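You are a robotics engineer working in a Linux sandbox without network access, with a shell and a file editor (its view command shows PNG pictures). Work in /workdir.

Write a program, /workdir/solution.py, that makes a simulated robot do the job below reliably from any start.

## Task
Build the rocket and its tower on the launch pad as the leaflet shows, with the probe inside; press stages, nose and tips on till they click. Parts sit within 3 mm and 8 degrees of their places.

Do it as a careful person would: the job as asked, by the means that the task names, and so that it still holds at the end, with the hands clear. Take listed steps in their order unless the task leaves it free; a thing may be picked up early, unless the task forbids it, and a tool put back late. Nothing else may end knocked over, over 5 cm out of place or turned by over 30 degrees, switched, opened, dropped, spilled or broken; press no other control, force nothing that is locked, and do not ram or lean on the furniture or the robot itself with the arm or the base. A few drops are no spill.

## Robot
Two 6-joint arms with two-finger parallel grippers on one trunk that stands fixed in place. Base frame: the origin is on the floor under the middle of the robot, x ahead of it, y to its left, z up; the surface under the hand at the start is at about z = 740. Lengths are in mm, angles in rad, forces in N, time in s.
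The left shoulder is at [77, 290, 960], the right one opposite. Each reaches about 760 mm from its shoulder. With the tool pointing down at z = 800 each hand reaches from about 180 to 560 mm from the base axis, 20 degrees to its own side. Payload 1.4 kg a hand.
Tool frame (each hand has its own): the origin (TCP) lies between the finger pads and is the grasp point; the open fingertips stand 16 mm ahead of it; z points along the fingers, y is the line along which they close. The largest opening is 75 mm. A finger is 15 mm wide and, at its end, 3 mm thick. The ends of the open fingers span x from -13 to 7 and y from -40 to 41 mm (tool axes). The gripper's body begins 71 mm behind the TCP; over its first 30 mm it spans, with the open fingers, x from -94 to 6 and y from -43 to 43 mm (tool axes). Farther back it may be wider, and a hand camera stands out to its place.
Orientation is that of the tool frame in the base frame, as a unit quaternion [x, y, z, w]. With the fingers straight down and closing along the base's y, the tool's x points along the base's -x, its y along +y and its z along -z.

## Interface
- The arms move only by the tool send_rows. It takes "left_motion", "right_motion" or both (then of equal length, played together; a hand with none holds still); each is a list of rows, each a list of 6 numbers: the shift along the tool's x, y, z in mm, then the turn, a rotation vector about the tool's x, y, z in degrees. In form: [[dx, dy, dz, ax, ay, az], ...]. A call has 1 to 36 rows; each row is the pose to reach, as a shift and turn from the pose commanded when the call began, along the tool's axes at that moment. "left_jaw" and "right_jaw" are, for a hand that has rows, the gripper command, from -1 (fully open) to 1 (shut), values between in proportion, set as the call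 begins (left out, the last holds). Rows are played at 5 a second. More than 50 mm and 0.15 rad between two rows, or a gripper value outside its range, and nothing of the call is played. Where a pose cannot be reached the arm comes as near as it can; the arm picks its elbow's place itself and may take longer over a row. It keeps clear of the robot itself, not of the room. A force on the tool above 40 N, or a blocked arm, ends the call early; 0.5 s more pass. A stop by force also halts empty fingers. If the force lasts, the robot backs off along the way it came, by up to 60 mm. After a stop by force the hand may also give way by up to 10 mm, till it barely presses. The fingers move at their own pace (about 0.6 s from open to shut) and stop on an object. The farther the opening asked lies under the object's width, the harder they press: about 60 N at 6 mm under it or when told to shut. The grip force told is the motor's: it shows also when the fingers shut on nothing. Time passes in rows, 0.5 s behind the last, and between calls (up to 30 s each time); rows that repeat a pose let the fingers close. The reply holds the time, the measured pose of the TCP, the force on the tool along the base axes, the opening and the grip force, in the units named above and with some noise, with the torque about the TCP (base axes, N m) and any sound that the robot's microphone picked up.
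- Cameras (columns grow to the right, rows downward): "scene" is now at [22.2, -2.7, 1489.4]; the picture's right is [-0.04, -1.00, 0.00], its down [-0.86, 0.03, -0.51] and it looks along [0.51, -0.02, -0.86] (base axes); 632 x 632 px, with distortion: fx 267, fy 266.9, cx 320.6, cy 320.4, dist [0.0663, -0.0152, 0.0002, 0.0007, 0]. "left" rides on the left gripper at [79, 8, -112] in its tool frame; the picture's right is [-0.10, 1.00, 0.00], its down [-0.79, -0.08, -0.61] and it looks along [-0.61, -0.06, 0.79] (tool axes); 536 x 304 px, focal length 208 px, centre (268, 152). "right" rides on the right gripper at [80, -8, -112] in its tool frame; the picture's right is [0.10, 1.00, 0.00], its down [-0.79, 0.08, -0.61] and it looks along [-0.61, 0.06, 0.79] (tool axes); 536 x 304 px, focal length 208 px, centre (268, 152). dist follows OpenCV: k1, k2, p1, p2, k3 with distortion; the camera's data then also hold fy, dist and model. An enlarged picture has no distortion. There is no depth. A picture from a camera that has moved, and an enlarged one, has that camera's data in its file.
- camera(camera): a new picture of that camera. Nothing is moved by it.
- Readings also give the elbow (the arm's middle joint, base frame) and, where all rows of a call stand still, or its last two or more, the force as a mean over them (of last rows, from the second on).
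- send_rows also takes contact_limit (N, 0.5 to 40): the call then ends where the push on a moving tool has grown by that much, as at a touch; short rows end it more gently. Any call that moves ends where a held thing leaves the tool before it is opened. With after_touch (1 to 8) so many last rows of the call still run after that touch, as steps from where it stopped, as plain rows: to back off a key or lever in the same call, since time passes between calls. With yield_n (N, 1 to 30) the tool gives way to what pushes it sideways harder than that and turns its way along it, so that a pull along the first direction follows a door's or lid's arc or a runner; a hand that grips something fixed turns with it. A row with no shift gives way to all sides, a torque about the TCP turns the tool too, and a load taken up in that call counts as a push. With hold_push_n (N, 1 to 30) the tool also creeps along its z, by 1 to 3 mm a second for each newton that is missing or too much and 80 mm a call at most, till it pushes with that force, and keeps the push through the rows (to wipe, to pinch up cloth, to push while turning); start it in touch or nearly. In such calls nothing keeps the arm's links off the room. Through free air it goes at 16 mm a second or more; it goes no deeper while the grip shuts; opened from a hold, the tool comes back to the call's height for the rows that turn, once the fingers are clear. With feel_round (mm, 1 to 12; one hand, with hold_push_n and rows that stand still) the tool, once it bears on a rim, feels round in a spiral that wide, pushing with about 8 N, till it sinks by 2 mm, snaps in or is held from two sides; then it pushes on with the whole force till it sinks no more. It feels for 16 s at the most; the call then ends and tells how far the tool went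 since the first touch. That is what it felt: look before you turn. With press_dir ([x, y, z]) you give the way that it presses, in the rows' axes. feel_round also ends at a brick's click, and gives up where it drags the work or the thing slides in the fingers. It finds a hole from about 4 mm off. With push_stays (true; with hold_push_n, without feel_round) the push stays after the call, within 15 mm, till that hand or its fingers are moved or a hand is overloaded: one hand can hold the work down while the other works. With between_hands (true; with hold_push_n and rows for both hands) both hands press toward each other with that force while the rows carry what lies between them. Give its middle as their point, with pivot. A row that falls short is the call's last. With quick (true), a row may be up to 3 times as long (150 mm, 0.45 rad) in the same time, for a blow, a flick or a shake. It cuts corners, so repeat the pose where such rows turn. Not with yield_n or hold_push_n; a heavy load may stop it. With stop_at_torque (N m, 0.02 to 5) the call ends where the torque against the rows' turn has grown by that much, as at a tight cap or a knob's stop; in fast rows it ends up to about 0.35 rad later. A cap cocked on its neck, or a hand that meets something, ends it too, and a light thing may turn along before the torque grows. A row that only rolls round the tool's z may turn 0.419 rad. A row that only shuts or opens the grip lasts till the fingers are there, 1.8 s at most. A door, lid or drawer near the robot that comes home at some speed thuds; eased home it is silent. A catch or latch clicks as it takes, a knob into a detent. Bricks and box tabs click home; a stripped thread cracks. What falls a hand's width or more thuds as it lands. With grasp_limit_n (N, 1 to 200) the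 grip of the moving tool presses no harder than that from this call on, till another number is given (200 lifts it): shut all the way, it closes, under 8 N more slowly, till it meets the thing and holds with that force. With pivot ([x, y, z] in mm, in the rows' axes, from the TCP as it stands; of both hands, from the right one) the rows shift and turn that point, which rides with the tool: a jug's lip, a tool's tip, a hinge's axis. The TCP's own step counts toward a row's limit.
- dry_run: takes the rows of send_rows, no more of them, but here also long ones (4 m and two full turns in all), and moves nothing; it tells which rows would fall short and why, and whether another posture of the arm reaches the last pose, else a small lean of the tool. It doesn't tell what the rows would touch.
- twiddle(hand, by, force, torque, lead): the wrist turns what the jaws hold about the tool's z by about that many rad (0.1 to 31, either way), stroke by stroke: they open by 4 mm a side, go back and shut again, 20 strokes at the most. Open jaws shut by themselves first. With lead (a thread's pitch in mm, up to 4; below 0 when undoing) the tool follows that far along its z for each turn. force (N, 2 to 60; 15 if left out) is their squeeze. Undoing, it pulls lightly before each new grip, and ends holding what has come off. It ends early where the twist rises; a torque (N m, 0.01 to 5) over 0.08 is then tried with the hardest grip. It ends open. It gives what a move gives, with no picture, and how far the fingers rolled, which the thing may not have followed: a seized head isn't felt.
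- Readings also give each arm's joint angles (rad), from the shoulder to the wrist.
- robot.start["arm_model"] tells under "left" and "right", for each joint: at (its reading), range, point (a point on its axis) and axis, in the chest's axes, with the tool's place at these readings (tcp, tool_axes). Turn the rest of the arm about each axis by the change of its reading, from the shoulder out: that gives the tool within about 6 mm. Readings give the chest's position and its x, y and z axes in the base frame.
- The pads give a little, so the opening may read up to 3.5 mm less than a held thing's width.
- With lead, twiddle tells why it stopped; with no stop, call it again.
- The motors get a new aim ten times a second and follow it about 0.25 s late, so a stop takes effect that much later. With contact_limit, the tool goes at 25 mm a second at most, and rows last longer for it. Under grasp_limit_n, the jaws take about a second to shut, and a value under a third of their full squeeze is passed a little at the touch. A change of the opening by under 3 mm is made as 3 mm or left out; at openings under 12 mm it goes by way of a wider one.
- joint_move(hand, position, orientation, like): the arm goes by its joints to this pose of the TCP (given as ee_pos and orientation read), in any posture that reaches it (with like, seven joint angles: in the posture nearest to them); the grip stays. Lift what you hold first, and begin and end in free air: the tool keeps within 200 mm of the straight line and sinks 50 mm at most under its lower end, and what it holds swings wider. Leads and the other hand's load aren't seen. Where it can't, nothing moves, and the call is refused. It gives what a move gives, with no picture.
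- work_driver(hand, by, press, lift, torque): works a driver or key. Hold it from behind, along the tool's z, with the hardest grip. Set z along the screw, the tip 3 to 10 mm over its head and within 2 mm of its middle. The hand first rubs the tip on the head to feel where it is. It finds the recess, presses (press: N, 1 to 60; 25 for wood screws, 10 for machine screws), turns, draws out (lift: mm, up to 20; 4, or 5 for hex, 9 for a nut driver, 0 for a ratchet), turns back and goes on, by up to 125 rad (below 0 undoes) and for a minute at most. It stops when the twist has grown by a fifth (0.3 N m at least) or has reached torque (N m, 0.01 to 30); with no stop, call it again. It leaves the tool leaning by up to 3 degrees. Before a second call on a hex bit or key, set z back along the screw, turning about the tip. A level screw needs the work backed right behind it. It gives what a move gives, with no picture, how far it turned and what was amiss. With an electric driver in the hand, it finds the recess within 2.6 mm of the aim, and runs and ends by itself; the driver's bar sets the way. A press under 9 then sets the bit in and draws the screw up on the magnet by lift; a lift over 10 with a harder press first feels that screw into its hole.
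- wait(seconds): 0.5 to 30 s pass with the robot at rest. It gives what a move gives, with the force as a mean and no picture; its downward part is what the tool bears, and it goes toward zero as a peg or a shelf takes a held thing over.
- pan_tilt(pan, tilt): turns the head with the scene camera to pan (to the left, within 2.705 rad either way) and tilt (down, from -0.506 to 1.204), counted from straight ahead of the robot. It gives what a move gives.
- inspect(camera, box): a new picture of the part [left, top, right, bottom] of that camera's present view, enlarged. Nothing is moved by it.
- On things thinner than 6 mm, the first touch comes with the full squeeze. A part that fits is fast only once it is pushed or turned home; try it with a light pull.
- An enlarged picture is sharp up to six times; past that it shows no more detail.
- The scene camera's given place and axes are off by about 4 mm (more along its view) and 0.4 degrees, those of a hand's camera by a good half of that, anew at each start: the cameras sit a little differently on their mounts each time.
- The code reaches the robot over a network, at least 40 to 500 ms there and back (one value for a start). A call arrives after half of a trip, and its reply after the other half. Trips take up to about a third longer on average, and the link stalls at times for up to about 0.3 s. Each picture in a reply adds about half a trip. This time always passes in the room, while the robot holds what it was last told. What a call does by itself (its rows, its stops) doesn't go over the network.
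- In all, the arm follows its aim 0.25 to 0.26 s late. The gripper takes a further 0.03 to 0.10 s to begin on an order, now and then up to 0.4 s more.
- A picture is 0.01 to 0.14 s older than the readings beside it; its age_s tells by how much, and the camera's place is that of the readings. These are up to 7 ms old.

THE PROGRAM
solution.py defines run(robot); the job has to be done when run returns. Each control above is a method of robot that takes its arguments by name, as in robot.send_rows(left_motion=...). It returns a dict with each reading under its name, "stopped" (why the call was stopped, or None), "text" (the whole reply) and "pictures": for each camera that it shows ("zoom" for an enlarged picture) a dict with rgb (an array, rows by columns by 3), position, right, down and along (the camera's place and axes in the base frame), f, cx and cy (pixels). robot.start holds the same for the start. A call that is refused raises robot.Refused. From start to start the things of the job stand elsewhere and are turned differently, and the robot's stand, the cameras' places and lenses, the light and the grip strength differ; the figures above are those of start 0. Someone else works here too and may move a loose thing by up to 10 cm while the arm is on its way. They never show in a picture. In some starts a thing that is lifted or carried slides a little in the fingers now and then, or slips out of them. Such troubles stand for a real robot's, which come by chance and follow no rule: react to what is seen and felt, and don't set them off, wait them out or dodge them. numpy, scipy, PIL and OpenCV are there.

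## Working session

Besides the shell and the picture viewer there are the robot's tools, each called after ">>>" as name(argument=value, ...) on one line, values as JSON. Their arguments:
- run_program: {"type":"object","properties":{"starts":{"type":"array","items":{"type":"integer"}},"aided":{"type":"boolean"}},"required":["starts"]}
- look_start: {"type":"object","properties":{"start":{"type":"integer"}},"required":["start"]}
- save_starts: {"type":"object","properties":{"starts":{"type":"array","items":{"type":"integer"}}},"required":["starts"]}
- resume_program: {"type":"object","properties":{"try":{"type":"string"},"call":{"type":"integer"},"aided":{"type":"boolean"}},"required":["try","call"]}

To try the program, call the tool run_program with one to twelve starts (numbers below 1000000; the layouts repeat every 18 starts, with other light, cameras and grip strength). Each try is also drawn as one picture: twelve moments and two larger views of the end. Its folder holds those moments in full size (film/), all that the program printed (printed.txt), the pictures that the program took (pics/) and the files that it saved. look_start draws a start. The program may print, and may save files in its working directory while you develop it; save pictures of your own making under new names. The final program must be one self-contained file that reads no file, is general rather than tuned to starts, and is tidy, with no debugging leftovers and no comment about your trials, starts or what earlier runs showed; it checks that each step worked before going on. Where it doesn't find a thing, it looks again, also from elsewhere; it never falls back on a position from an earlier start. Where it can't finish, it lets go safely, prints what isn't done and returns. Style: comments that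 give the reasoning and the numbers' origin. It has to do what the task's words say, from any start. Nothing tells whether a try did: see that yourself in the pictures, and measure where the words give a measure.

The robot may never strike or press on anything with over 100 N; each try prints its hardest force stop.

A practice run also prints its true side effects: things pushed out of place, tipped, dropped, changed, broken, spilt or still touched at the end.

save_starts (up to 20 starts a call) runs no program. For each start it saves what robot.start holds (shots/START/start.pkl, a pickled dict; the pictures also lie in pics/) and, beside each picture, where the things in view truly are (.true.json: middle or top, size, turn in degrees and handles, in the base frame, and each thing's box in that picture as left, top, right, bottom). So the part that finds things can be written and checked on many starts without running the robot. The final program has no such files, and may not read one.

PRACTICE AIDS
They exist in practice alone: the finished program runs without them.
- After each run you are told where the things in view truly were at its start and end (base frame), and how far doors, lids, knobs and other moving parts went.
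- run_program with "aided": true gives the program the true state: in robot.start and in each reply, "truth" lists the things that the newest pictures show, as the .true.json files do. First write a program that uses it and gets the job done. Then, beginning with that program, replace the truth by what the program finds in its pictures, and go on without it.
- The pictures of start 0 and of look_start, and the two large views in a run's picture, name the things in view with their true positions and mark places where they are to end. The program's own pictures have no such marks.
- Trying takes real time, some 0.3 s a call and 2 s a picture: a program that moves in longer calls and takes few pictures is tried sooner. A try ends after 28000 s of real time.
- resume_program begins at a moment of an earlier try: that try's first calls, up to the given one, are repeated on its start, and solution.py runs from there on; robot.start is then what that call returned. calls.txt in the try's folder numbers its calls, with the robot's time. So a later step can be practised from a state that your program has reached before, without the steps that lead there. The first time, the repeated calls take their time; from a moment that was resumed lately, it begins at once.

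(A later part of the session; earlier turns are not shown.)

```bash
cd /workdir; sed -n 381,720p src/p9_job.py
```

```text
        """Shuts the fingers. The pads centre the part and square it up; its place and turn in their plane stay."""
        arm.grip(0)
        DEV.log('  gripped', arm.opening)  # dev
        if isinstance(body.parent, Body):
            self.unsettle(body.parent, 0.3 * ON_TABLE if body.kind is FIN else IN_SEAT)
        pinch, middle = shift(*PINCH), shift(*apply(G, PINCH))
        off = twist_of(inverse(arm.world() @ pinch) @ body.world() @ G @ pinch) * [0, 1, 0, 1, 0, 1]
        askew = body.kind is TOWER_ARM and not sound and not by_ends(G)
        if askew:
            G = middle @ rot(2, -wrap(np.arctan2(-G[0, 1], G[1, 1]), np.pi)) @ inverse(middle) @ G
        body.put(arm, pinch @ small_pose(off) @ inverse(G @ pinch), IN_HAND, G @ pinch)
        if not sound:
            body.loosen(spread((2, 2, 15 * askew), 2), middle)
        arm.held, arm.sound, arm.width = body, sound, width - 1     # the pads give by 1 mm
        self.check_hold(arm)

    def pick(self, route, lift):
        arm, body, G, parent = route.arm, route.body, route.grip, route.body.parent
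        tool = body.world() @ G
        self.travel(arm, arm.joints_above(tool, self.over(tool, body) + 15),
                    **arm.jaw(self.opening(tool, route.width, body)))

        def moved():
            """So far from where it was thought to be, it may need another grip."""
            return np.linalg.norm(twist_of(inverse(tool) @ body.world() @ G) / spread(8, 20)) > 1

        for _ in range(3):
            if (body not in self.look_round(arm) or body.fallen) and not self.look_at(arm, body):
                body.doubts = 2
                raise Mishap(f'the {body.kind.name} is not where it was')
            if moved():
                return
            # The fingers come straight down on either side of it.
            miss, _ = arm.miss(body.world() @ G, PINCH)
            if (aside := np.linalg.norm(miss[3:5])) > 2.5:
                arm.line_to(shift(0, 0, -miss[5]) @ body.world() @ G)
            if aside < 7:
                break
        tool = body.world() @ G
        arm.line_to(shift(0, 0, 1.5) @ tool)
        if (not self.look_at(arm, body) and body.doubts) or moved():
            body.doubts = 2
            raise Setback(f'the {body.kind.name} is not between the fingers')
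        self.centre(arm, body, G)
        if body.kind is FIN and by_ends(G):
            arm.line_to(shift(0, 0, -6) @ arm.world(), 3.0, free=False)     # till the fingertips touch the ground
        self.grasp(arm, body, G, route.width, route.sound)
        if lift:
            body.clicked = False
            arm.line_to(shift(0, 0, 25) @ arm.world(), 10.0)
            if body.kind is TOWER_ARM and parent:
                self.right_tower(parent)
            self.check_hold(arm)
            before = body.T  # dev
            arm.sound &= self.look_at(arm, body) or body in self.observe(self.head_picture(self.outline(body)), self.head, [body])
            DEV.log('  lifted', arm.sound, twist_of(inverse(before @ G @ shift(*PINCH)) @ body.T @ G @ shift(*PINCH)) / spread(1, 1), arm.opening)  # dev

    def hand_over(self, giver, step):
        """The other hand takes the part with a grip that can stand it up. False if there is no way to."""
        body, kind, taker = giver.held, giver.held.kind, self.arms[giver is self.arms[0]]
        onward = Router([taker], kind).seat(self.goal(step), self.room_at(step, body)).cost[0]
        costs = second_grips(kind, inverse(body.T), giver.opening) + np.minimum(onward, MOVE_COST + 5 * (1 + kind.grips[:, 2, 2]))
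        for g in np.argsort(costs)[:min(np.isfinite(costs).sum(), 6)]:
            G, width = kind.grips[g], kind.widths[g]
            if (place := meeting(giver, taker, G, self.room(body), self.rng)) is not None:
                break
        else:
            DEV.log('!! no hand over', np.sort(costs)[:6])  # dev
            return False
        DEV.log('== hand over', giver.name, 'G', G[:3, 2], apply(G, PINCH), 'at', place[:3, 3], np.sort(costs)[:3], 'call', DEV.calls)  # dev
        self.travel(giver, giver.joints_for(place @ inverse(body.T)))
        self.check_hold(giver)
        self.look_at(giver, body)
        self.move(taker, taker.joints_above(body.world() @ G @ shift(0, 0, -STAND_BACK), 0), **taker.jaw(width + 20))
        try:
            for back in (40, 20, 0):
                if not self.look_at(taker, body) and back < 40:
                    raise Setback(f'the other hand does not see the {kind.name}')
                taker.line_to(body.world() @ G @ shift(0, 0, -back), 8.0)
            self.look_at(taker, body)
            self.centre(taker, body, G)
            taker.grip(0)
            if abs(taker.opening - width + 1) > 1.5:
                raise Setback(f'the other hand has missed the {kind.name}')
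            self.grasp(taker, body, G, width, True)
            giver.held = None
        finally:
            empty = taker if giver.held else giver
            empty.grip(width + 20 if giver.held else giver.opening + 15)
            empty.line_to(empty.world() @ shift(0, 0, -STAND_BACK), 8.0)
            self.park(empty)
        body.loosen(SLID / 2, G @ shift(*PINCH))
        self.check_hold(taker)
        taker.sound &= self.look_at(taker, body)
        return True

    def release(self, arm):
        """Opens the hand, lifts it off the part and checks that the part has stayed."""
        body, arm.held = arm.held, None
        arm.grip(self.opening(arm.world(), arm.opening + 1, body))
        arm.line_to(shift(0, 0, self.over(arm.world(), body) + 12) @ arm.world(), 10.0)
        if not self.look_at(arm, body) and not self.look_for(body):
            body.doubts = 2
            raise Setback(f'the {body.kind.name} is not where it was let go')

    def put_down(self, arm, T):
        body = arm.held
        self.travel(arm, arm.joints_above(T @ inverse(body.T), 30))
        self.check_hold(arm)
        self.look_round(arm)
        self.look_at(arm, body)
        arm.line_to(shift(0, 0, 7) @ T @ inverse(body.T), 10.0)
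        # The joints' springs turn the 4 mm too many into a push of a newton or two.
        arm.line_to(shift(0, 0, -4) @ T @ inverse(body.T), 4.0, free=False)
        now = body.world()
        DEV.log('  put down', twist_of(inverse(T) @ now) / spread(1, 1), DEV.force(arm))  # dev
        arm.push(arm.q, np.zeros(3), PINCH)
        self.rest(body, shift(*(now - T)[:2, 3], 0) @ T, ON_TABLE)
        self.release(arm)

    def lay_down(self, arm):
        """For a hold that is good for nothing: lowers it on a free spot till the hand sinks no more."""
        body, room = arm.held, self.room(arm.held)
        spots = self.spots[np.argsort(np.linalg.norm(self.spots - arm.world()[:3, 3], axis=1)
                                      - 5 * np.minimum(distances(self.spots, room), 130))]
        for spot in spots:
            T = on_table(*spot[:2], np.arctan2(*(spot - arm.base[:3, 3])[1::-1])) @ rot(1, -20 * DEG) @ TOOL_DOWN
            if all(np.isfinite(posture_cost(arm.joints_for(shift(0, 0, up) @ T))) for up in (20, 120)):
                self.travel(arm, arm.joints_above(T, 120))
                break
        for _ in range(25):
            height = arm.world()[2, 3]
            arm.line_to(shift(0, 0, -8) @ arm.world(), 4.0, free=False)
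            if arm.world()[2, 3] > min(height - 3, height * (height > TABLE_Z + 30)):
                break
        self.lose(arm)
        raise Mishap(f'the {body.kind.name} has been laid down unseen')

    def advance(self, step):
        """One move toward a step: a pick, a put-down or the fitting."""
        for body in self.bodies():
            if body.parent is None and body is not self.pad:
                self.unsettle(body, 0.12 * ON_TABLE)
        holder = next((arm for arm in self.arms if arm.held), None)
        if holder:
            self.check_hold(holder)
            body = holder.held
            route = self.route(body, step if body.kind is STEPS[step][0] else self.last_step_for(body))
            if np.isinf(route.cost) and body.kind in FLAT_KINDS and body.doubts < 2:
                if self.hand_over(holder, self.last_step_for(body) if body.kind is not STEPS[step][0] else step):
                    return
        else:
            route = self.choose(step)
        if holder and (np.isinf(route.cost) or body.doubts > 3):
            self.lay_down(holder)
        if route is None or np.isinf(route.cost):
            self.moves[step] += 4       # so that this is tried a few times only
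            raise Setback(f'no way is found to fit the {STEPS[step][0].name}')
        arm, body = route.arm, route.body
        self.attempt = arm, (route.target.T @ route.turn if holder else body.world()) @ route.grip
        tool = self.attempt[1]  # dev
        DEV.log('== step', step, 'deliver' if holder else 'pick', body.kind.name, arm.name, 'cost', route.cost, 'lean', round(np.degrees(np.arctan2(-tool[2, 0], -tool[2, 2]))), 'at', tool[:3, 3].round(), 'seat' if route.target.seat else 'table', 'short', route.short, 't', DEV.clock(), 'call', DEV.calls)  # dev
        if not holder:
            self.pick(route, lift=not (route.target.seat and self.in_seat(body, step)))
        elif route.target.seat:
            body.relabel(inverse(route.turn))
            place = STEPS[step][2] @ inverse(self.goal(step)) @ route.target.T
            Fitting(self, arm, self.host(step), place, route.short).run()
        else:
            self.put_down(arm, route.target.T @ route.turn)

    def recheck(self, body):
        """Looks again at a part that should be in a seat. If it is not home there, its step is open again."""
        body.loosen(JOLTED)
        body.built = False
        body.doubts = 0 if self.look_for(body) else 2
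        if body in self.placed:
            self.accept(self.placed.index(body))

    def seek_in_seat(self, step, within):
        """A part that was last seen `within` so many mm of the step's seat may have dropped into it."""
        kind, _, place = STEPS[step]
        for body in self.unsure():
            if body.kind is kind and np.linalg.norm((body.world() - self.goal(step))[:2, 3]) < within:
                if kind is TOWER_ARM:
                    place = min((place @ Q for Q in QUARTERS), key=lambda T: np.linalg.norm(self.host(step).world() @ T - body.world()))
                body.put(self.host(step), place @ shift(0, 0, kind.depth / 3), spread(0, (0, 0, kind.depth / 3)))
                body.lost = False
                self.recheck(body)
                body.lost = body.doubts > 0
                return

    def recover(self, step):
        """Lifts the hands, and finds what is lost or in doubt: from the hand, from the head, from all round."""
        away = [arm for arm in self.arms if not arm.parked()]
        for arm in away:
            self.check_hold(arm)
            if arm.world()[2, 3] < TABLE_Z + 200:
                with contextlib.suppress(Setback):
                    arm.follow(climb(arm.q)[:4], 10.0, free=False)
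            self.check_hold(arm)
        self.seek_in_seat(step, 15)
        for arm in away:
            self.glance(arm)
        if self.unsure():
            self.survey()
            self.search()
        host = self.host(step)
        if host.doubts > 1 and host is not self.pad:
            self.recheck(host)
        self.seek_in_seat(step, np.inf)
        for body in self.unsure():
            body.doubts = 1     # it may only be hidden

    def prepare(self):
        """Finds the things and calibrates the hands' cameras on them. True if the pad has been found."""
        for _ in range(3):
            try:
                self.survey()
                if self.pad.lost:
                    self.search()
                if not self.pad.lost:
                    for arm in self.arms:
                        self.calibrate(arm)
                    break
            except (Setback, self.robot.Refused) as setback:
                DEV.log('!! SETBACK', setback)  # dev
                print('Setback:', setback)
        return not self.pad.lost

    def build(self):
        shaken = bool(self.unsure())
        while (steps := self.open_steps()) and self.moves[step := steps[0]] < self.MOVES_A_STEP:
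            try:
                self.attempt = None
                fitting = any(arm.held and self.in_seat(arm.held, step) for arm in self.arms)
                if shaken or (not fitting and any(not body.lost for body in self.unsure())):
                    shaken = False
                    DEV.log('== recover', [b.kind.name for b in self.unsure()])  # dev
                    self.recover(step)
                elif not self.accept(step):
                    DEV.checkpoint(self)  # dev
                    self.moves[step] += 1
                    self.advance(step)
            except (Setback, self.robot.Refused) as setback:
                DEV.log('!! SETBACK', setback)  # dev
                print('Setback:', setback)
                if self.attempt and not isinstance(setback, Mishap):
                    self.troubles.append(self.attempt)
                self.moves[step] += self.attempt is None
                shaken = True

    # -- the end --

    def tower_off(self):
        """How far the tower's lean takes its top from its place (mm). Along its view the head sees that
        so poorly that it counts half."""
        top = (0, 0, TOWER.height)
        return np.linalg.norm((apply(self.placed[-2].world(), top) - apply(self.goal(len(STEPS) - 2), top)) * [0.5, 1, 0])

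    def straighten(self, push):
        """Its arm tips the tower toward the rocket till it bears on its socket's wall. Tilted back by a
        finger, it levers its foot up to that wall; let down slowly, it then stays upright."""
        upright, router, room = self.goal(len(STEPS) - 2), Router(self.arms, ASTRIDE), self.room(self.placed[-1])
        before, astride, back, clear = shift(-45, 0, 0), shift(0, 0, 0), shift(0, 12 + push, 0), shift(0, 3, 0)
        cost = sum(router.costs(upright @ place, room, 0, False)[0] for place in (before, astride, clear))
        if np.isinf(cost.min()):
            raise Setback('no hand gets at the tower')
        i, g = np.unravel_index(cost.argmin(), cost.shape)
        arm, G = self.arms[i], ASTRIDE.grips[g]
        DEV.log('== straighten', arm.name, cost.min(), G[:3, 2])  # dev
        self.travel(arm, arm.joints_above(upright @ before @ G, 0), **arm.jaw(48))
        self.look_round(arm)
        try:
            for place, step in ((before, 8.0), (astride, 8.0), (astride, 4.0), (back, 3.0), (clear, 0.8)):
                arm.line_to(self.goal(len(STEPS) - 2) @ place @ G, step, free=step > 3)
                if place is astride:
                    self.look_round(arm)
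                DEV.log('   hand at', apply(inverse(self.goal(len(STEPS) - 2)) @ arm.world(), PINCH))  # dev
        finally:
            arm.line_to(upright @ before @ clear @ G, 8.0)

    def passes(self):
        """The last look, from the head. A part that is not in its place has its step opened again;
        tail, fins and probe are locked in by the parts over them."""
        for arm in self.arms:
            self.park(arm)
        tower, beam = self.placed[-2:]
        tower.loosen(SWAY)
        beam.loosen(DROOP, shift(11, 0, 0))
        for body in self.placed:
            body.doubts = 0
        self.compare(self.head_picture(np.vstack([self.outline(body) for body in self.placed])), self.head)
        for body in self.placed[::-1]:
            if body.doubts and body.kind not in (TAIL, FIN, PROBE):
                DEV.log('!! last look doubts', body.kind.name)  # dev
                self.recheck(body)
                if body.doubts and not body.kind.clicks:
                    self.rest(body, body.world(), ON_TABLE)
                    body.lost = True
        DEV.log('== last look: tower off', self.tower_off(), [(x['centre'], x['tilt']) for x in self.robot.truth or [] if 'tower' in x['name']], self.pad.world()[:3, 3])  # dev
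        return not self.open_steps() and self.tower_off() < 2

    def work(self):
        if self.prepare():
            self.complete()

    def complete(self):
        # A push of 6.5 mm tilts the tower by 3.8 degrees; its play is about 2.
        for push in (6.5, 8, 9, 9, None):
            self.build()
            try:
                if self.open_steps() or self.passes():
                    return
                if push and not self.open_steps():
                    DEV.checkpoint(self)  # dev
                    self.straighten(push)
            except Setback as setback:
                DEV.log('!! SETBACK', setback)  # dev
                print('Setback:', setback)

    def finish(self):
        """Lays down what is still held, takes the hands away and tells how far the job has got."""
        for arm in self.arms:
            with contextlib.suppress(Setback, self.robot.Refused):
                if arm.held:
                    self.lay_down(arm)
            with contextlib.suppress(Setback, self.robot.Refused):
                self.park(arm)
        if undone := [STEPS[step][0].name for step in self.open_steps()]:
            print('Not done:', ', '.join(undone))
        elif self.tower_off() > 3:
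            print('All is built, but the tower is not upright.')
        else:
            print('The rocket and its tower are built.')
```

```bash
cd /workdir; cat src/p8b_scene.py
```

```text
# ---------------------------------------------------------------------------
# The scene: all bodies, the cameras that measure them, and the arms' ways between them
# ---------------------------------------------------------------------------

SHAPE_ERROR = spread(0.15, 0.1)             # how well the shapes above match the real parts
UNPLACED = spread((0, 0, 20), (30, 30, 0))  # all that is known is that it rests on the table
SLID = spread((2, 8, 2), (4, 0.5, 4))       # how a part may slide between the pads, along the tool's axes
JOLTED = spread(2.0, (1.0, 1.0, 3.0))       # and how it may have moved in its seat
LEANING = spread(7, 4)
IN_RACK = spread((1.0, 0.3, 1.0), (1.5, 0.4, 0.2))


def box_round(points, view, zoom):
    """The part of a camera's view that shows some points (in its frame), enlarged by no more than `zoom`."""
    pixels = np.clip(view.pixels(points), 0, view.size)
    half = view.size * np.clip(((np.ptp(pixels, axis=0) + 24) / view.size).max(), 1 / zoom, 1) / 2
    middle = np.clip((pixels.min(0) + pixels.max(0)) / 2, half, view.size - half)
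    return [int(round(v)) for v in (*(middle - half), *(middle + half))]


class Scene:
    def __init__(self, robot):
        self.robot, self.belief, self.rng = robot, Belief(), np.random.default_rng(0)
        self.arms = [Arm(robot, self.belief, name) for name in ('left', 'right')]
        self.head = None
        self.pad, rack = Body(self.belief, PAD), Body(self.belief, RACK)
        self.stock = ([self.pad, rack] + [Body(self.belief, FIN, rack, slot, IN_RACK) for slot in RACK_SLOTS]
                      + [Body(self.belief, kind) for kind, _, _ in STEPS if kind is not FIN])
        self.clutter, self.spots = np.zeros((0, 7)), None

    def bodies(self):
        """Those whose places are known."""
        return [body for body in self.stock if not any(b.lost for b in body.line())]

    def room(self, *without):
        return np.vstack([b.kind.room(b.world()) for b in self.bodies() if b not in without] + [self.clutter])

    def outline(self, body):
        return apply(body.world(), body.kind.shape.corners)

    # -- measuring --

    def things(self, viewer):
        """The bodies, the hand from which they are seen, and one that holds something."""
        hands = [shape for arm in self.arms if arm is viewer or arm.held for shape in arm.own_shapes(arm.world())]
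        return [(b.kind.shape, b.world()) for b in self.bodies()] + hands

    def fit(self, body, picture, camera, looser=0):
        """Fits one body in a picture from the frame `camera`. Also gives what that measures in the filter."""
        pivot = body.world()
        A = adjoint(inverse(pivot)) @ (body.jacobian() - camera.jacobian())
        return Fit(picture, camera.world() @ picture.turn, self.things(camera.parent), [self.bodies().index(body)],
                   pivot, A @ self.belief.P @ A.T + looser, self.rng), A

    def find_roll(self, body, picture, camera):
        """A tail that lies may have rolled its slots any way: this takes the roll that fits best."""
        def share(roll):
            body.relabel(rot(2, roll))
            fit, _ = self.fit(body, picture, camera, np.diag(spread((2, 2, 4), 1) ** 2))
            body.relabel(rot(2, -roll))
            return fit.share + 0.05 * (roll == 0)

        if roll := max(np.arange(-4, 5) * 10 * DEG, key=share):
            DEV.log('    rolled', roll / DEG)  # dev
            body.relabel(rot(2, roll))
            body.loosen(spread((2, 2, 4), 1))

    def measure(self, body, picture, camera, wary=False):
        """True if the body's edges are met about where they are expected. It also tries whether
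        a held one has slid in the fingers and, if `wary`, whether any other has shifted a little."""
        held = isinstance(body.parent, Arm)
        if wary and not held and body.kind is TAIL and abs(body.world()[2, 2]) < 0.7:
            self.find_roll(body, picture, camera)
        fit, A = self.fit(body, picture, camera)
        if (wary or held) and fit.count and fit.share < 0.85:
            if held:
                sigma, axes = SLID, inverse(body.T) @ shift(*PINCH)
            elif body.parent:
                sigma, axes = JOLTED, np.eye(4)
            else:
                sigma = 2 * ON_TABLE if body.world()[2, 2] > 0.999 else np.maximum(2 * ON_TABLE, spread(6, 2))
                axes = inverse(body.world()) @ self.middle(body)
            B = adjoint(axes) * sigma
            wider, _ = self.fit(body, picture, camera, B @ B.T)
            if wider.share > max(fit.share + 0.15, 0.58):
                DEV.log('    slid', body.kind.name, fit.share, wider.share, wider.twist / spread(1, 1))  # dev
                body.loosen(sigma, axes)
                fit = wider
        body.last = (fit.count, fit.share, fit.surprise if fit.count else 0)  # dev
        if fit.share > 0.45 and fit.surprise < 5:
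            self.belief.update(A, *fit.measurement(SHAPE_ERROR))
            body.doubts = 0
            return True
        body.doubts += fit.count > 30 and fit.share < 0.3
        return False

    def orient(self, picture, camera, bodies, floor):
        """Fits some bodies as a whole: that tells the camera's error more surely than any one of them.
        `floor` allows for the errors of their own poses. True if enough of them was met."""
        T = camera.world()
        A = adjoint(inverse(T)) @ (self.pad.jacobian() - camera.jacobian())
        fit = Fit(picture, T, self.things(camera.parent), [self.bodies().index(body) for body in bodies], T,
                  A @ self.belief.P @ A.T, self.rng)
        DEV.log('      pic orient', fit.count, fit.share, fit.twist / spread(1, 1))  # dev
        if fit.share > 0.3:
            self.belief.update(A, *fit.measurement(floor))
        return fit.share > 0.3

    def observe(self, picture, camera, bodies=None, focus=None):
        """Measures some bodies or all, one in the hand last. Gives those that were met."""
        bodies = sorted(bodies or self.bodies(), key=lambda body: isinstance(body.parent, Arm))
        seen = [body for body in bodies if self.measure(body, picture, camera, body is focus)]
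        DEV.observed(self, picture, camera, bodies)  # dev
        return seen

    def compare(self, picture, camera, *bodies):
        """Measures what is built and some more bodies in one picture. Gives those that were met."""
        built = [body for body in self.bodies() if body.built]
        self.orient(picture, camera, [body for body in built if body.kind is not TOWER_ARM and body.kind is not TOWER], spread(0.1, 0.4))
        return self.observe(picture, camera, built + list(bodies))

    def picture(self, arm, points):
        """A picture from the hand, enlarged on some points by up to four times."""
        return arm.picture(box_round(apply(inverse(arm.camera.world()), points), arm.view, 4))

    def head_picture(self, points):
        box = box_round(apply(inverse(self.head.world()), points), self.view, 6)
        return Picture(self.robot.inspect(camera='scene', box=box)['pictures']['zoom'])

    def look_round(self, arm):
        picture = arm.picture()
        self.orient(picture, arm.camera, [body for body in self.bodies() if body is not arm.held], spread(0.2, 1.0))
        return self.observe(picture, arm.camera)

    def look_at(self, arm, body):
        """True if an enlarged picture from the hand shows the body."""
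        return body in self.observe(self.picture(arm, self.outline(body)), arm.camera, body.line()[::-1], body)

    def viewpoints(self, body):
        """Free poses of the hands over a body, as (arm, joints), those that show most of its edges first."""
        centre, room, found = self.middle(body)[:3, 3], self.room(), []
        index = self.bodies().index(body)
        for arm, heading, lean, ahead, up in itertools.product(self.arms, (-50, -15, 15, 50), (0, 20, 40),
                                                               (-40, 20, 70), (70, 140)):
            toward = np.arctan2(*(centre - arm.base[:3, 3])[1::-1]) + heading * DEG
            T = shift(*centre) @ rot(2, toward) @ shift(ahead, 0, up) @ rot(1, -lean * DEG) @ TOOL_DOWN
            q = arm.joints_for(T)
            if (np.isfinite(posture_cost(q)) and frame_air(arm, q[None]) > 10
                    and clearances(*hand_balls(T[None], FULL_OPENING), room).min() > 20):
                edges = Edges(arm.view, T @ arm.camera.T, self.things(None) + arm.own_shapes(T), [index], 0)
                found.append((arm.view.inside(edges.pixel, 15).sum() / (100 + up), arm, q))
        return [(arm, q) for merit, arm, q in sorted(found, key=lambda option: -option[0]) if merit > 0.08]

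    def look_for(self, body):
        """True if a body shows from one of the three best viewpoints that are well apart."""
        views = self.viewpoints(body)
        for _ in range(3):
            if views:
                arm, q = views[0]
                self.travel(arm, q)
                self.look_round(arm)
                if self.look_at(arm, body):
                    return True
                views = [view for view in views if view[0] is not arm or np.abs(view[1] - q).max() > 0.5]
        return False

    def calibrate(self, arm):
        """The hand's camera is degrees off at first: three views of the table show by how much."""
        pad = self.pad.world()[:3, 3]
        toward = np.arctan2(*(pad - arm.base[:3, 3])[1::-1])
        for heading, lean in ((0, 25), (35, 15), (-35, 30)):
            T = (shift(min(pad[0], 510), pad[1], TABLE_Z + 215) @ rot(2, toward + heading * DEG) @ shift(-120, 0, 0)
                 @ rot(1, -lean * DEG) @ TOOL_DOWN)
            q = arm.joints_for(T)
            if np.isfinite(q).all():
                self.travel(arm, np.clip(q, Q_MIN, Q_MAX))
                picture = arm.picture()
                if self.orient(picture, arm.camera, self.bodies(), spread(0.3, 2.0)):
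                    self.observe(picture, arm.camera)

    # -- finding --

    def as_kind(self, body):
        """A body with all that stands on it."""
        things = [(b.kind.shape, inverse(body.world()) @ b.world()) for b in self.stock if body in b.line()]
        return body.kind if len(things) == 1 else Assembly(things)

    def relocate(self, plan, camera, wanted):
        """Seeks some bodies anywhere in a plan. Those that it does not show stay as they were."""
        survey = Survey(plan, self.rng, None if self.pad in wanted else self.pad.world(),
                        {body.kind for body in wanted if body.fallen})
        wanted = [body for body in wanted if not any(b in wanted for b in body.line()[1:])]
        for body in self.bodies():
            if not any(b in wanted for b in body.line()):
                survey.strike_out(body.kind.shape, body.world())
        kinds = [self.as_kind(body) for body in wanted]
        found = survey.find(kinds)
        placed = []
        while found:
            # Like bodies go to the nearest of the places found.
            _, i, j = min((np.linalg.norm((body.world() - T)[:3, 3]), i, j) for i, body in enumerate(wanted)
                          for j, (kind, T) in enumerate(found) if kinds[i] is kind and body not in placed)
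            body, T = wanted[i], found.pop(j)[1]
            DEV.log('  found', body.kind.name, T[:3, 3], round(T[2, 2], 2), 'was', body.world()[:3, 3] if not body.lost else '-')  # dev
            # One that touches another may lean on it.
            leans = self.spots is not None and not body.kind in (PAD, RACK) and distances(
                apply(T, body.kind.shape.corners), self.room(body)).min() < 2
            self.rest(body, T, LEANING if leans else 0.6 * ON_TABLE)
            body.lost, body.built, body.doubts = False, body is self.pad, 0
            placed.append(body)
        for body in placed:
            # It was found relative to the camera, and so shares the camera's error.
            self.unsettle(body, UNPLACED)
            A = adjoint(inverse(self.middle(body)))[2:5] @ (body.jacobian() - camera.jacobian())
            self.belief.update(A, np.diag((0.4 * ON_TABLE[2:5]) ** -2), np.zeros(3))
            self.measure(body, plan, camera)
        return survey

    def rest(self, body, T, sigma):
        """Puts a body on the table. One that lies may do so at a somewhat other slope than its kind's,
        and the tail may have rolled any of its slots up."""
        if T[2, 2] < 0.99:
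            sigma = np.maximum(sigma, spread((4, 4, 0), (0, 0, 0.7)))
        body.put(None, T, spread((0, 0, 20 * (body.kind is TAIL and T[2, 2] < 0.99)), 0))
        self.unsettle(body, sigma)

    def unsettle(self, body, sigma):
        """Allows that a body has moved; `sigma` holds along the base's axes, about the body's middle."""
        body.loosen(sigma, inverse(body.world()) @ self.middle(body))

    def middle(self, body):
        return shift(*apply(body.world(), body.kind.shape.centre))

    def unsure(self):
        return [body for body in self.stock
                if body.lost or (body.doubts > 1 and not body.built and not isinstance(body.parent, Arm))]

    def survey(self):
        """Takes the whole table in from the head, with the arms out of the way."""
        for arm in self.arms:
            self.park(arm)
        if self.head is None:
            self.robot.pan_tilt(pan=0.0, tilt=0.95)
            self.view = Picture(self.robot.camera(camera='scene')['pictures']['scene'])
            self.head = Frame(self.belief, None, self.view.given, spread(0.4, (4, 4, 7)))
        view, side = self.view, 0.5 * self.view.f
        corners = view.pixels(apply(inverse(view.given), [(x, y, TABLE_Z) for x in PLAN_X for y in PLAN_Y]))
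        low, high = np.clip(corners.min(0), 0, view.size), np.clip(corners.max(0), 0, view.size) - side
        lefts, tops = (np.linspace(a, b, int((b - a) / (0.95 * side)) + 2) for a, b in zip(low, high))
        tiles = [Picture(self.robot.inspect(camera='scene', box=[int(v) for v in (u, v, u + side, v + side)])
                         ['pictures']['zoom']) for v in tops for u in lefts]
        plan = table_plan(tiles, self.head.world())
        DEV.plan(plan, tiles)  # dev
        loose = [body for body in self.bodies() if not body.built and not isinstance(body.parent, Arm)]
        for body in loose:
            if not self.measure(body, plan, self.head):
                body.doubts = 2
        survey = self.relocate(plan, self.head, self.unsure())
        if self.spots is None:
            self.clutter, self.spots = survey.clutter(), survey.spots()
        DEV.observed(self, plan, self.head, self.bodies())  # dev

    def glance(self, arm):
        """Seeks what is in doubt in one picture from the hand. A wrong pose on the table may pass in a
        picture that is not enlarged, so there the other ways to rest are tried in any case."""
        picture, suspect = arm.picture(), [body for body in self.unsure() if body.parent is None]
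        self.observe(picture, arm.camera)
        if wanted := list(dict.fromkeys(suspect + self.unsure())):
            self.relocate(table_plan([picture], arm.camera.world()), arm.camera, wanted)

    def search(self):
        """The head does not see behind the rocket or close under itself: the hands look there."""
        for x, y, lean in ((270, 130, -20), (400, 130, 15), (400, 350, 10), (480, 150, 35)):
            for arm in self.arms:
                if self.unsure():
                    T = shift(x, y * arm.side, TABLE_Z + 230) @ rot(2, -20 * DEG * arm.side) @ rot(1, -lean * DEG)
                    self.travel(arm, arm.joints_above(shift(0, 0, -60) @ T @ TOOL_DOWN, 60))
                    self.glance(arm)

    # -- moving --

    def load(self, arm):
        """Balls in the tool frame that cover what the hand holds."""
        if arm.held is None:
            return np.zeros((0, 4))
        corners = arm.held.kind.shape.corners
        corners = corners[::len(corners) // 60 + 1]
        return np.c_[apply(arm.held.T, corners), np.full(len(corners), 2.0)]

    def move(self, arm, q, **options):
        """Takes an arm to the joints q, clear of everything, and of the other arm if that is out over the table."""
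        room = [arm_columns(other, other.q) for other in self.arms if other is not arm and not other.parked()]
        arm.follow(*travel_path(arm, q, np.vstack(room + [self.room(arm.held)]), self.load(arm)), **options)
        if arm.calls > 15:
            arm.resync()
        if arm.q[2] < -50 * DEG:
            arm.take_readings(self.robot.wait(seconds=3))     # a stretched arm is slow to come to rest

    def park(self, arm):
        if not arm.parked():
            self.move(arm, arm.park)

    def travel(self, arm, q, **options):
        for other in self.arms:
            if other is not arm:
                self.park(other)
        self.move(arm, q, **options)
```

```bash
cd /workdir; cat src/p8_find.py
```

```text
# ---------------------------------------------------------------------------
# Finding things: enlarged pictures from the head are joined into one plan of the table
# ---------------------------------------------------------------------------

# All that the arms can reach (mm), and behind it what stands up from there; a pixel is 1 mm.
PLAN_X, PLAN_Y = (160, 870), (-700, 700)
ON_TABLE = spread((0.02, 0.02, 4), (3, 3, 0.1))
TUMBLED = spread((8, 8, 8), (4, 4, 4))      # what has fallen may have come to lean on something


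def table_plan(tiles, camera):
    """From pictures taken at the pose `camera`, the one that it would take if it looked straight down."""
    eye = camera[:3, 3]
    size = int(np.ptp(PLAN_Y)), int(np.ptp(PLAN_X))
    plan = Picture(dict(rgb=np.zeros((size[1], size[0], 3)), f=eye[2] - TABLE_Z, position=eye,
                        cx=PLAN_Y[1] - eye[1], cy=PLAN_X[1] - eye[0],
                        right=(0, -1, 0), down=(-1, 0, 0), along=(0, 0, -1)))
    plan.turn, plan.faintest, plan.any_colour = inverse(camera) @ plan.given, 0.2, False
    total = 1e-6
    for tile in tiles:
        H = plan.lens() @ plan.turn[:3, :3].T @ np.linalg.inv(tile.lens())
        inset = np.minimum.outer(*(np.minimum(np.arange(n), np.arange(n)[::-1]) for n in tile.size[::-1]))
        weight = cv2.warpPerspective(inset.astype(np.float32) ** 2, H, size)[..., None]
        plan.rgb += weight * cv2.warpPerspective(cv2.GaussianBlur(tile.rgb, (0, 0), 0.6), H, size)
        total += weight
    plan.rgb /= total
    # The table's wood fills most of the plan, and so tells the colour of the light.
    warm = plan.rgb[..., 0] > 1.3 * plan.rgb[..., 2] + 20
    if warm.sum() < 2000:
        raise Setback('the table does not show')
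    plan.rgb *= TOPS[WOOD] / np.median(plan.rgb[warm], axis=0)
    return plan


def likeness(rgb, colour):
    """How well each pixel passes for a colour in some light, from 0 to 1."""
    dark = 0.7 * WALLS[colour]
    span = 1.25 * TOPS[colour] - dark
    expected = dark + np.clip((rgb - dark) @ span / (span @ span), 0, 1)[..., None] * span
    off = np.linalg.norm(rgb - expected, axis=-1) / (0.1 * np.linalg.norm(expected, axis=-1) + 8)
    return 1 / (1 + off ** 4)


def liking(T):
    """From above, a lying cone can look like a standing one; most parts stand."""
    return 1.0 if T[2, 2] > 0.99 else 0.75


class Survey:
    """A plan in which things are sought by their colours, proved by their edges, and struck out."""

    def __init__(self, plan, rng, pad, fallen):
        self.plan, self.camera, self.rng = plan, plan.given, rng
        self.pad, self.fallen = pad, fallen     # the pad's pose if it is known; the kinds of which one has been dropped
        self.eye = self.camera[:3, 3]
        rgb = cv2.GaussianBlur(plan.rgb, (0, 0), 0.8)
        # Of the parts, only the yellow lattice of the tower has no one colour.
        self.like = np.array([likeness(rgb, colour or YELLOW) for colour in range(len(TOPS))])
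        self.unexplained = np.ones(rgb.shape[:2], np.float32)
        self.things = []
        self.notes = []  # dev
        wood = cv2.morphologyEx((self.like[WOOD] > 0.5).astype(np.uint8), cv2.MORPH_OPEN, np.ones((9, 9)))
        if not wood.any():
            raise Setback('the table does not show')
        outline = max(cv2.findContours(wood, cv2.RETR_EXTERNAL, cv2.CHAIN_APPROX_SIMPLE)[0], key=cv2.contourArea)
        self.table = cv2.fillConvexPoly(np.zeros_like(wood), cv2.convexHull(outline), 1)
        # Where parts may stand: among the wood, with the notches closed that they make in its outline.
        # The far half keeps its wide notches: the leaflet stands there, with pictures of parts on it.
        wood = cv2.morphologyEx(cv2.fillPoly(np.zeros_like(wood), [outline], 1), cv2.MORPH_CLOSE, np.ones((75, 75)))
        wood[len(wood) // 2:] = self.table[len(wood) // 2:]
        self.ground = cv2.erode(wood, np.ones((9, 9)))

    def pixels(self, points):
        return self.plan.pixels(apply(inverse(self.camera), points))

    def points(self, pixels, z=TABLE_Z):
        rays = self.plan.rays(np.reshape(pixels, (-1, 2))) @ self.camera[:3, :3].T
        return self.eye + rays * (z - self.eye[2]) / rays[:, 2:]

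    def draw(self, shape, T, step=None):
        """Pixels on a thing and just round it (as wood), their heights, colours and area each."""
        corners = np.clip(self.pixels(apply(T, shape.corners)), -100, self.plan.size + 100)
        step = step or max(np.sqrt(np.prod(np.ptp(corners, axis=0))) / 15, 1)
        grid = np.meshgrid(*(np.arange(a - 2 * step, b + 2 * step, step)
                             for a, b in zip(corners.min(0).round(), corners.max(0))))
        pixels = np.stack(grid, -1).reshape(-1, 2)
        rays = self.plan.rays(pixels) @ self.camera[:3, :3].T
        depth, which, colour, _ = cast([(shape, T)], self.eye, rays)
        near = cv2.dilate((which == 0).reshape(grid[0].shape).astype(np.uint8), np.ones((3, 3))).ravel() > 0
        return pixels[near], (self.eye[2] + depth * rays[:, 2])[near], colour[near], step ** 2

    def strike_out(self, shape, T):
        self.things.append((shape, T))
        pixels, _, colour, _ = self.draw(shape, T, 1)
        keep = self.plan.inside(pixels) & (colour != WOOD)
        u, v = pixels[keep].astype(int).T
        explained = np.zeros_like(self.unexplained)
        explained[v, u] = np.minimum(2 * self.like[colour[keep], v, u], 1)
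        self.unexplained *= 1 - cv2.dilate(explained, np.ones((4, 4)))

    def worth(self, shape, T, shifts):
        """For each shift of a thing: the area (mm2) that it explains, less twice what gainsays it."""
        pixels, z, colour, area = self.draw(shape, T)
        scale = self.plan.f / (self.eye[2] - z)
        moved = pixels + (shifts @ self.camera[:2, :2])[:, None] * scale[:, None]
        u, v = np.moveaxis(np.clip(moved + 0.5, 0, self.plan.size - 1).astype(int), -1, 0)
        like, wood = self.like[colour, v, u], self.like[WOOD, v, u]
        gain = np.where(colour == WOOD, like - 0.8, np.where(colour == UNKNOWN, like, like - (1 - like) * (0.5 + wood)))
        return (gain * self.unexplained[v, u]).sum(1) * area, (colour != WOOD).sum() * area

    def onto_pad(self, shape, T):
        """What seems to lie on the table within the pad's outline lies on the pad, nearer to the camera."""
        ray = apply(T, shape.centre) - self.eye
        raised = shift(*ray * PAD_TOP / ray[2]) @ T
        if self.pad is not None and distances(apply(raised, shape.centre) * [1, 1, 0], PAD.room(self.pad)) == 0:
            return raised
        return T

    def guesses(self, kind):
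        """(worth for its area, pose) for each way that a kind may rest in each cell that has its colour."""
        found = []
        for rest in kind.rests_after_fall if kind in self.fallen else kind.rests:
            period = 360 // len(kind.alike) if abs(rest[2, 2]) > 0.99 else 360
            rest = shift(*-apply(rest, kind.shape.centre)[:2], 0) @ rest
            colours = self.draw(kind.shape, on_table(450, 0) @ rest)[2]
            main = np.bincount(colours[colours != WOOD]).argmax()
            coloured = (self.like[main] > np.maximum(self.like[WOOD], 0.5)) * self.unexplained
            v, u = np.nonzero(cv2.blur(coloured, (15, 15))[::4, ::4] > 0.18)
            places = self.points(4 * np.c_[u, v], apply(rest, kind.shape.centre)[2] + TABLE_Z)[:, :2]
            u, v = np.clip(self.pixels(np.c_[places, np.full(len(places), TABLE_Z)]), 0, self.plan.size - 1).astype(int).T
            places = places[self.ground[v, u] > 0]
            cells = (places // 70) @ [100, 1]
            for cell in np.unique(cells):
                middle = places[cells == cell].mean(0)
                shifts = places[cells == cell] - middle
                for yaw in np.arange(0, period, 15) * DEG:
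                    worth, area = self.worth(kind.shape, on_table(*middle, yaw) @ rest, shifts)
                    while worth.max() > 0.05 * area:       # a cell may hold two small parts
                        best = shifts[worth.argmax()]
                        T = on_table(*middle + best, yaw) @ rest
                        found.append((worth.max() / area * liking(rest), self.onto_pad(kind.shape, T)))
                        worth[np.linalg.norm(shifts - best, axis=1) < 2 * kind.shape.radius] = -np.inf
        return found

    def prove(self, kind, T, sigma=ON_TABLE):
        """Fits a guess to the edges. Gives its pose and its merit: its worth, scaled down by the edges not met."""
        pivot = shift(*apply(T, kind.shape.centre))
        if kind in (PAD, RACK):
            # These are guessed at coarsely, and are so long that the camera's error along its view shows in their size.
            sigma = sigma + spread(0, (3, 3, 8))
        fit = Fit(self.plan, self.camera, [(kind.shape, T)] + self.things, [0], pivot, np.diag(sigma ** 2), self.rng)
        # One view tells little of its distance: its lowest corner is kept where it was.
        sunk = np.diff([apply(pose, kind.shape.corners)[:, 2].min() for pose in (fit.poses()[0], T)])
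        ray = pivot[:3, 3] - self.eye
        T = shift(*ray * sunk / ray[2]) @ fit.poses()[0]
        worth, area = self.worth(kind.shape, T, np.zeros((1, 2)))
        # Only its faint inner edges tell which way round the pad lies.
        share = fit.plain_share if kind is PAD else fit.share
        self.last = worth[0] / area, share  # dev
        return worth[0] * share ** 2 * liking(T) * (share > 0.45 and worth[0] > 0.15 * area), T

    def candidates(self, kind, count, thorough):
        """(merit, pose) at the likeliest few places, for the best of the guesses at each."""
        guesses = sorted(self.guesses(kind), key=lambda guess: -guess[0])
        found = []
        while guesses and len(found) < count:
            centres = np.array([apply(T, kind.shape.centre) for _, T in guesses])
            here = np.linalg.norm(centres - centres[0], axis=1) < 25
            tries = [T for (worth, T), near in zip(guesses, here) if near and worth > 0.7 * guesses[0][0]]
            standing, lying, upended = ([T for T in tries if int(T[2, 2] / 0.99) == up] for up in (1, 0, -1))
            lying = lying[:3]
            options = [self.prove(kind, T) for T in standing[:5] + lying + upended[:3]]
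            if thorough and len(found) < 3 and guesses[0][0] > 0.25:
                # The tail may have rolled its slots any way.
                rolls = np.arange(0, 90, 15) * DEG if kind is TAIL else (0, 0)
                options += [self.prove(kind, T @ rot(2, roll), TUMBLED) for T in lying for roll in rolls]
            found.append(max(options, key=lambda option: option[0]))
            guesses = [guess for guess, near in zip(guesses, here) if not near]
        return found

    def find(self, wanted):
        """Finds things of the kinds in the list `wanted`. Gives a list of (kind, pose)."""
        wanted, found = list(wanted), []
        for kinds, spare, thorough in (({PAD}, 4, False), (set(wanted), 4, False), (set(wanted), 12, True)):
            options = [(merit, kind, T) for kind in dict.fromkeys(wanted) if kind in kinds
                       for merit, T in self.candidates(kind, wanted.count(kind) + spare, thorough) if merit > 0]
            while options:
                options.sort(key=lambda option: option[0])
                merit, kind, T = options.pop()
                # What was struck out meanwhile may have taken its colours, or hidden its edges.
                fresh, T = self.prove(kind, T, 0.3 * ON_TABLE) if kind in wanted else (0, T)
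                if fresh > 0.7 * merit:
                    self.notes.append(self.last)  # dev
                    self.strike_out(kind.shape, T)
                    wanted.remove(kind)
                    found.append((kind, T))
                elif fresh > 0:
                    options.append((fresh, kind, T))
        return found

    def clutter(self):
        """Columns for whatever else is on the table, from the near edges of its outline. They rise in steps
        at 15 degrees from upright: the leaflet leans back by about 25, and parts may stand close before it."""
        foreign = (self.like[WOOD] < 0.3).astype(np.uint8) & cv2.erode(self.table, np.ones((15, 15)))
        for shape, T in self.things:
            outline = cv2.convexHull(self.pixels(apply(T, shape.corners)).round().astype(np.int32))
            cv2.polylines(cv2.fillConvexPoly(foreign, outline, 0), [outline], True, 0, 9)
        foreign[PLAN_X[1] - 260:] = 0       # the robot's own frame shows there
        foreign = cv2.morphologyEx(foreign, cv2.MORPH_OPEN, np.ones((11, 11)))
        columns = []
        for outline in cv2.findContours(foreign, cv2.RETR_EXTERNAL, cv2.CHAIN_APPROX_SIMPLE)[0]:
            corners = self.points(cv2.approxPolyDP(cv2.convexHull(outline), 2, True))[:, :2]
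            size = np.ptp(corners, axis=0).max()
            for a, b in zip(corners, np.roll(corners, 1, 0)):
                middle, inward = (a + b) / 2, unit(b - a)[::-1] * [1, -1]
                inward *= np.sign(inward @ (corners.mean(0) - middle))
                if inward @ unit(middle - self.eye[:2]) > 0.2:
                    columns += [(*middle + (back + 10) * inward, np.arctan2(*(b - a)[::-1]), np.linalg.norm(b - a) / 2,
                                 10, 0, TABLE_Z + top)
                                for back, top in ((0, 45), (12, 110), (30, 200), (55, 350)) if top < 2.5 * size]
        return np.array(columns).reshape(-1, 7)

    def spots(self):
        """A grid of places well inside the table, where a part may be put down."""
        inner = cv2.erode(self.table, np.ones((81, 81)), borderValue=0)
        v, u = np.nonzero(inner[::20, ::20])
        return self.points(20 * np.c_[u, v])
```

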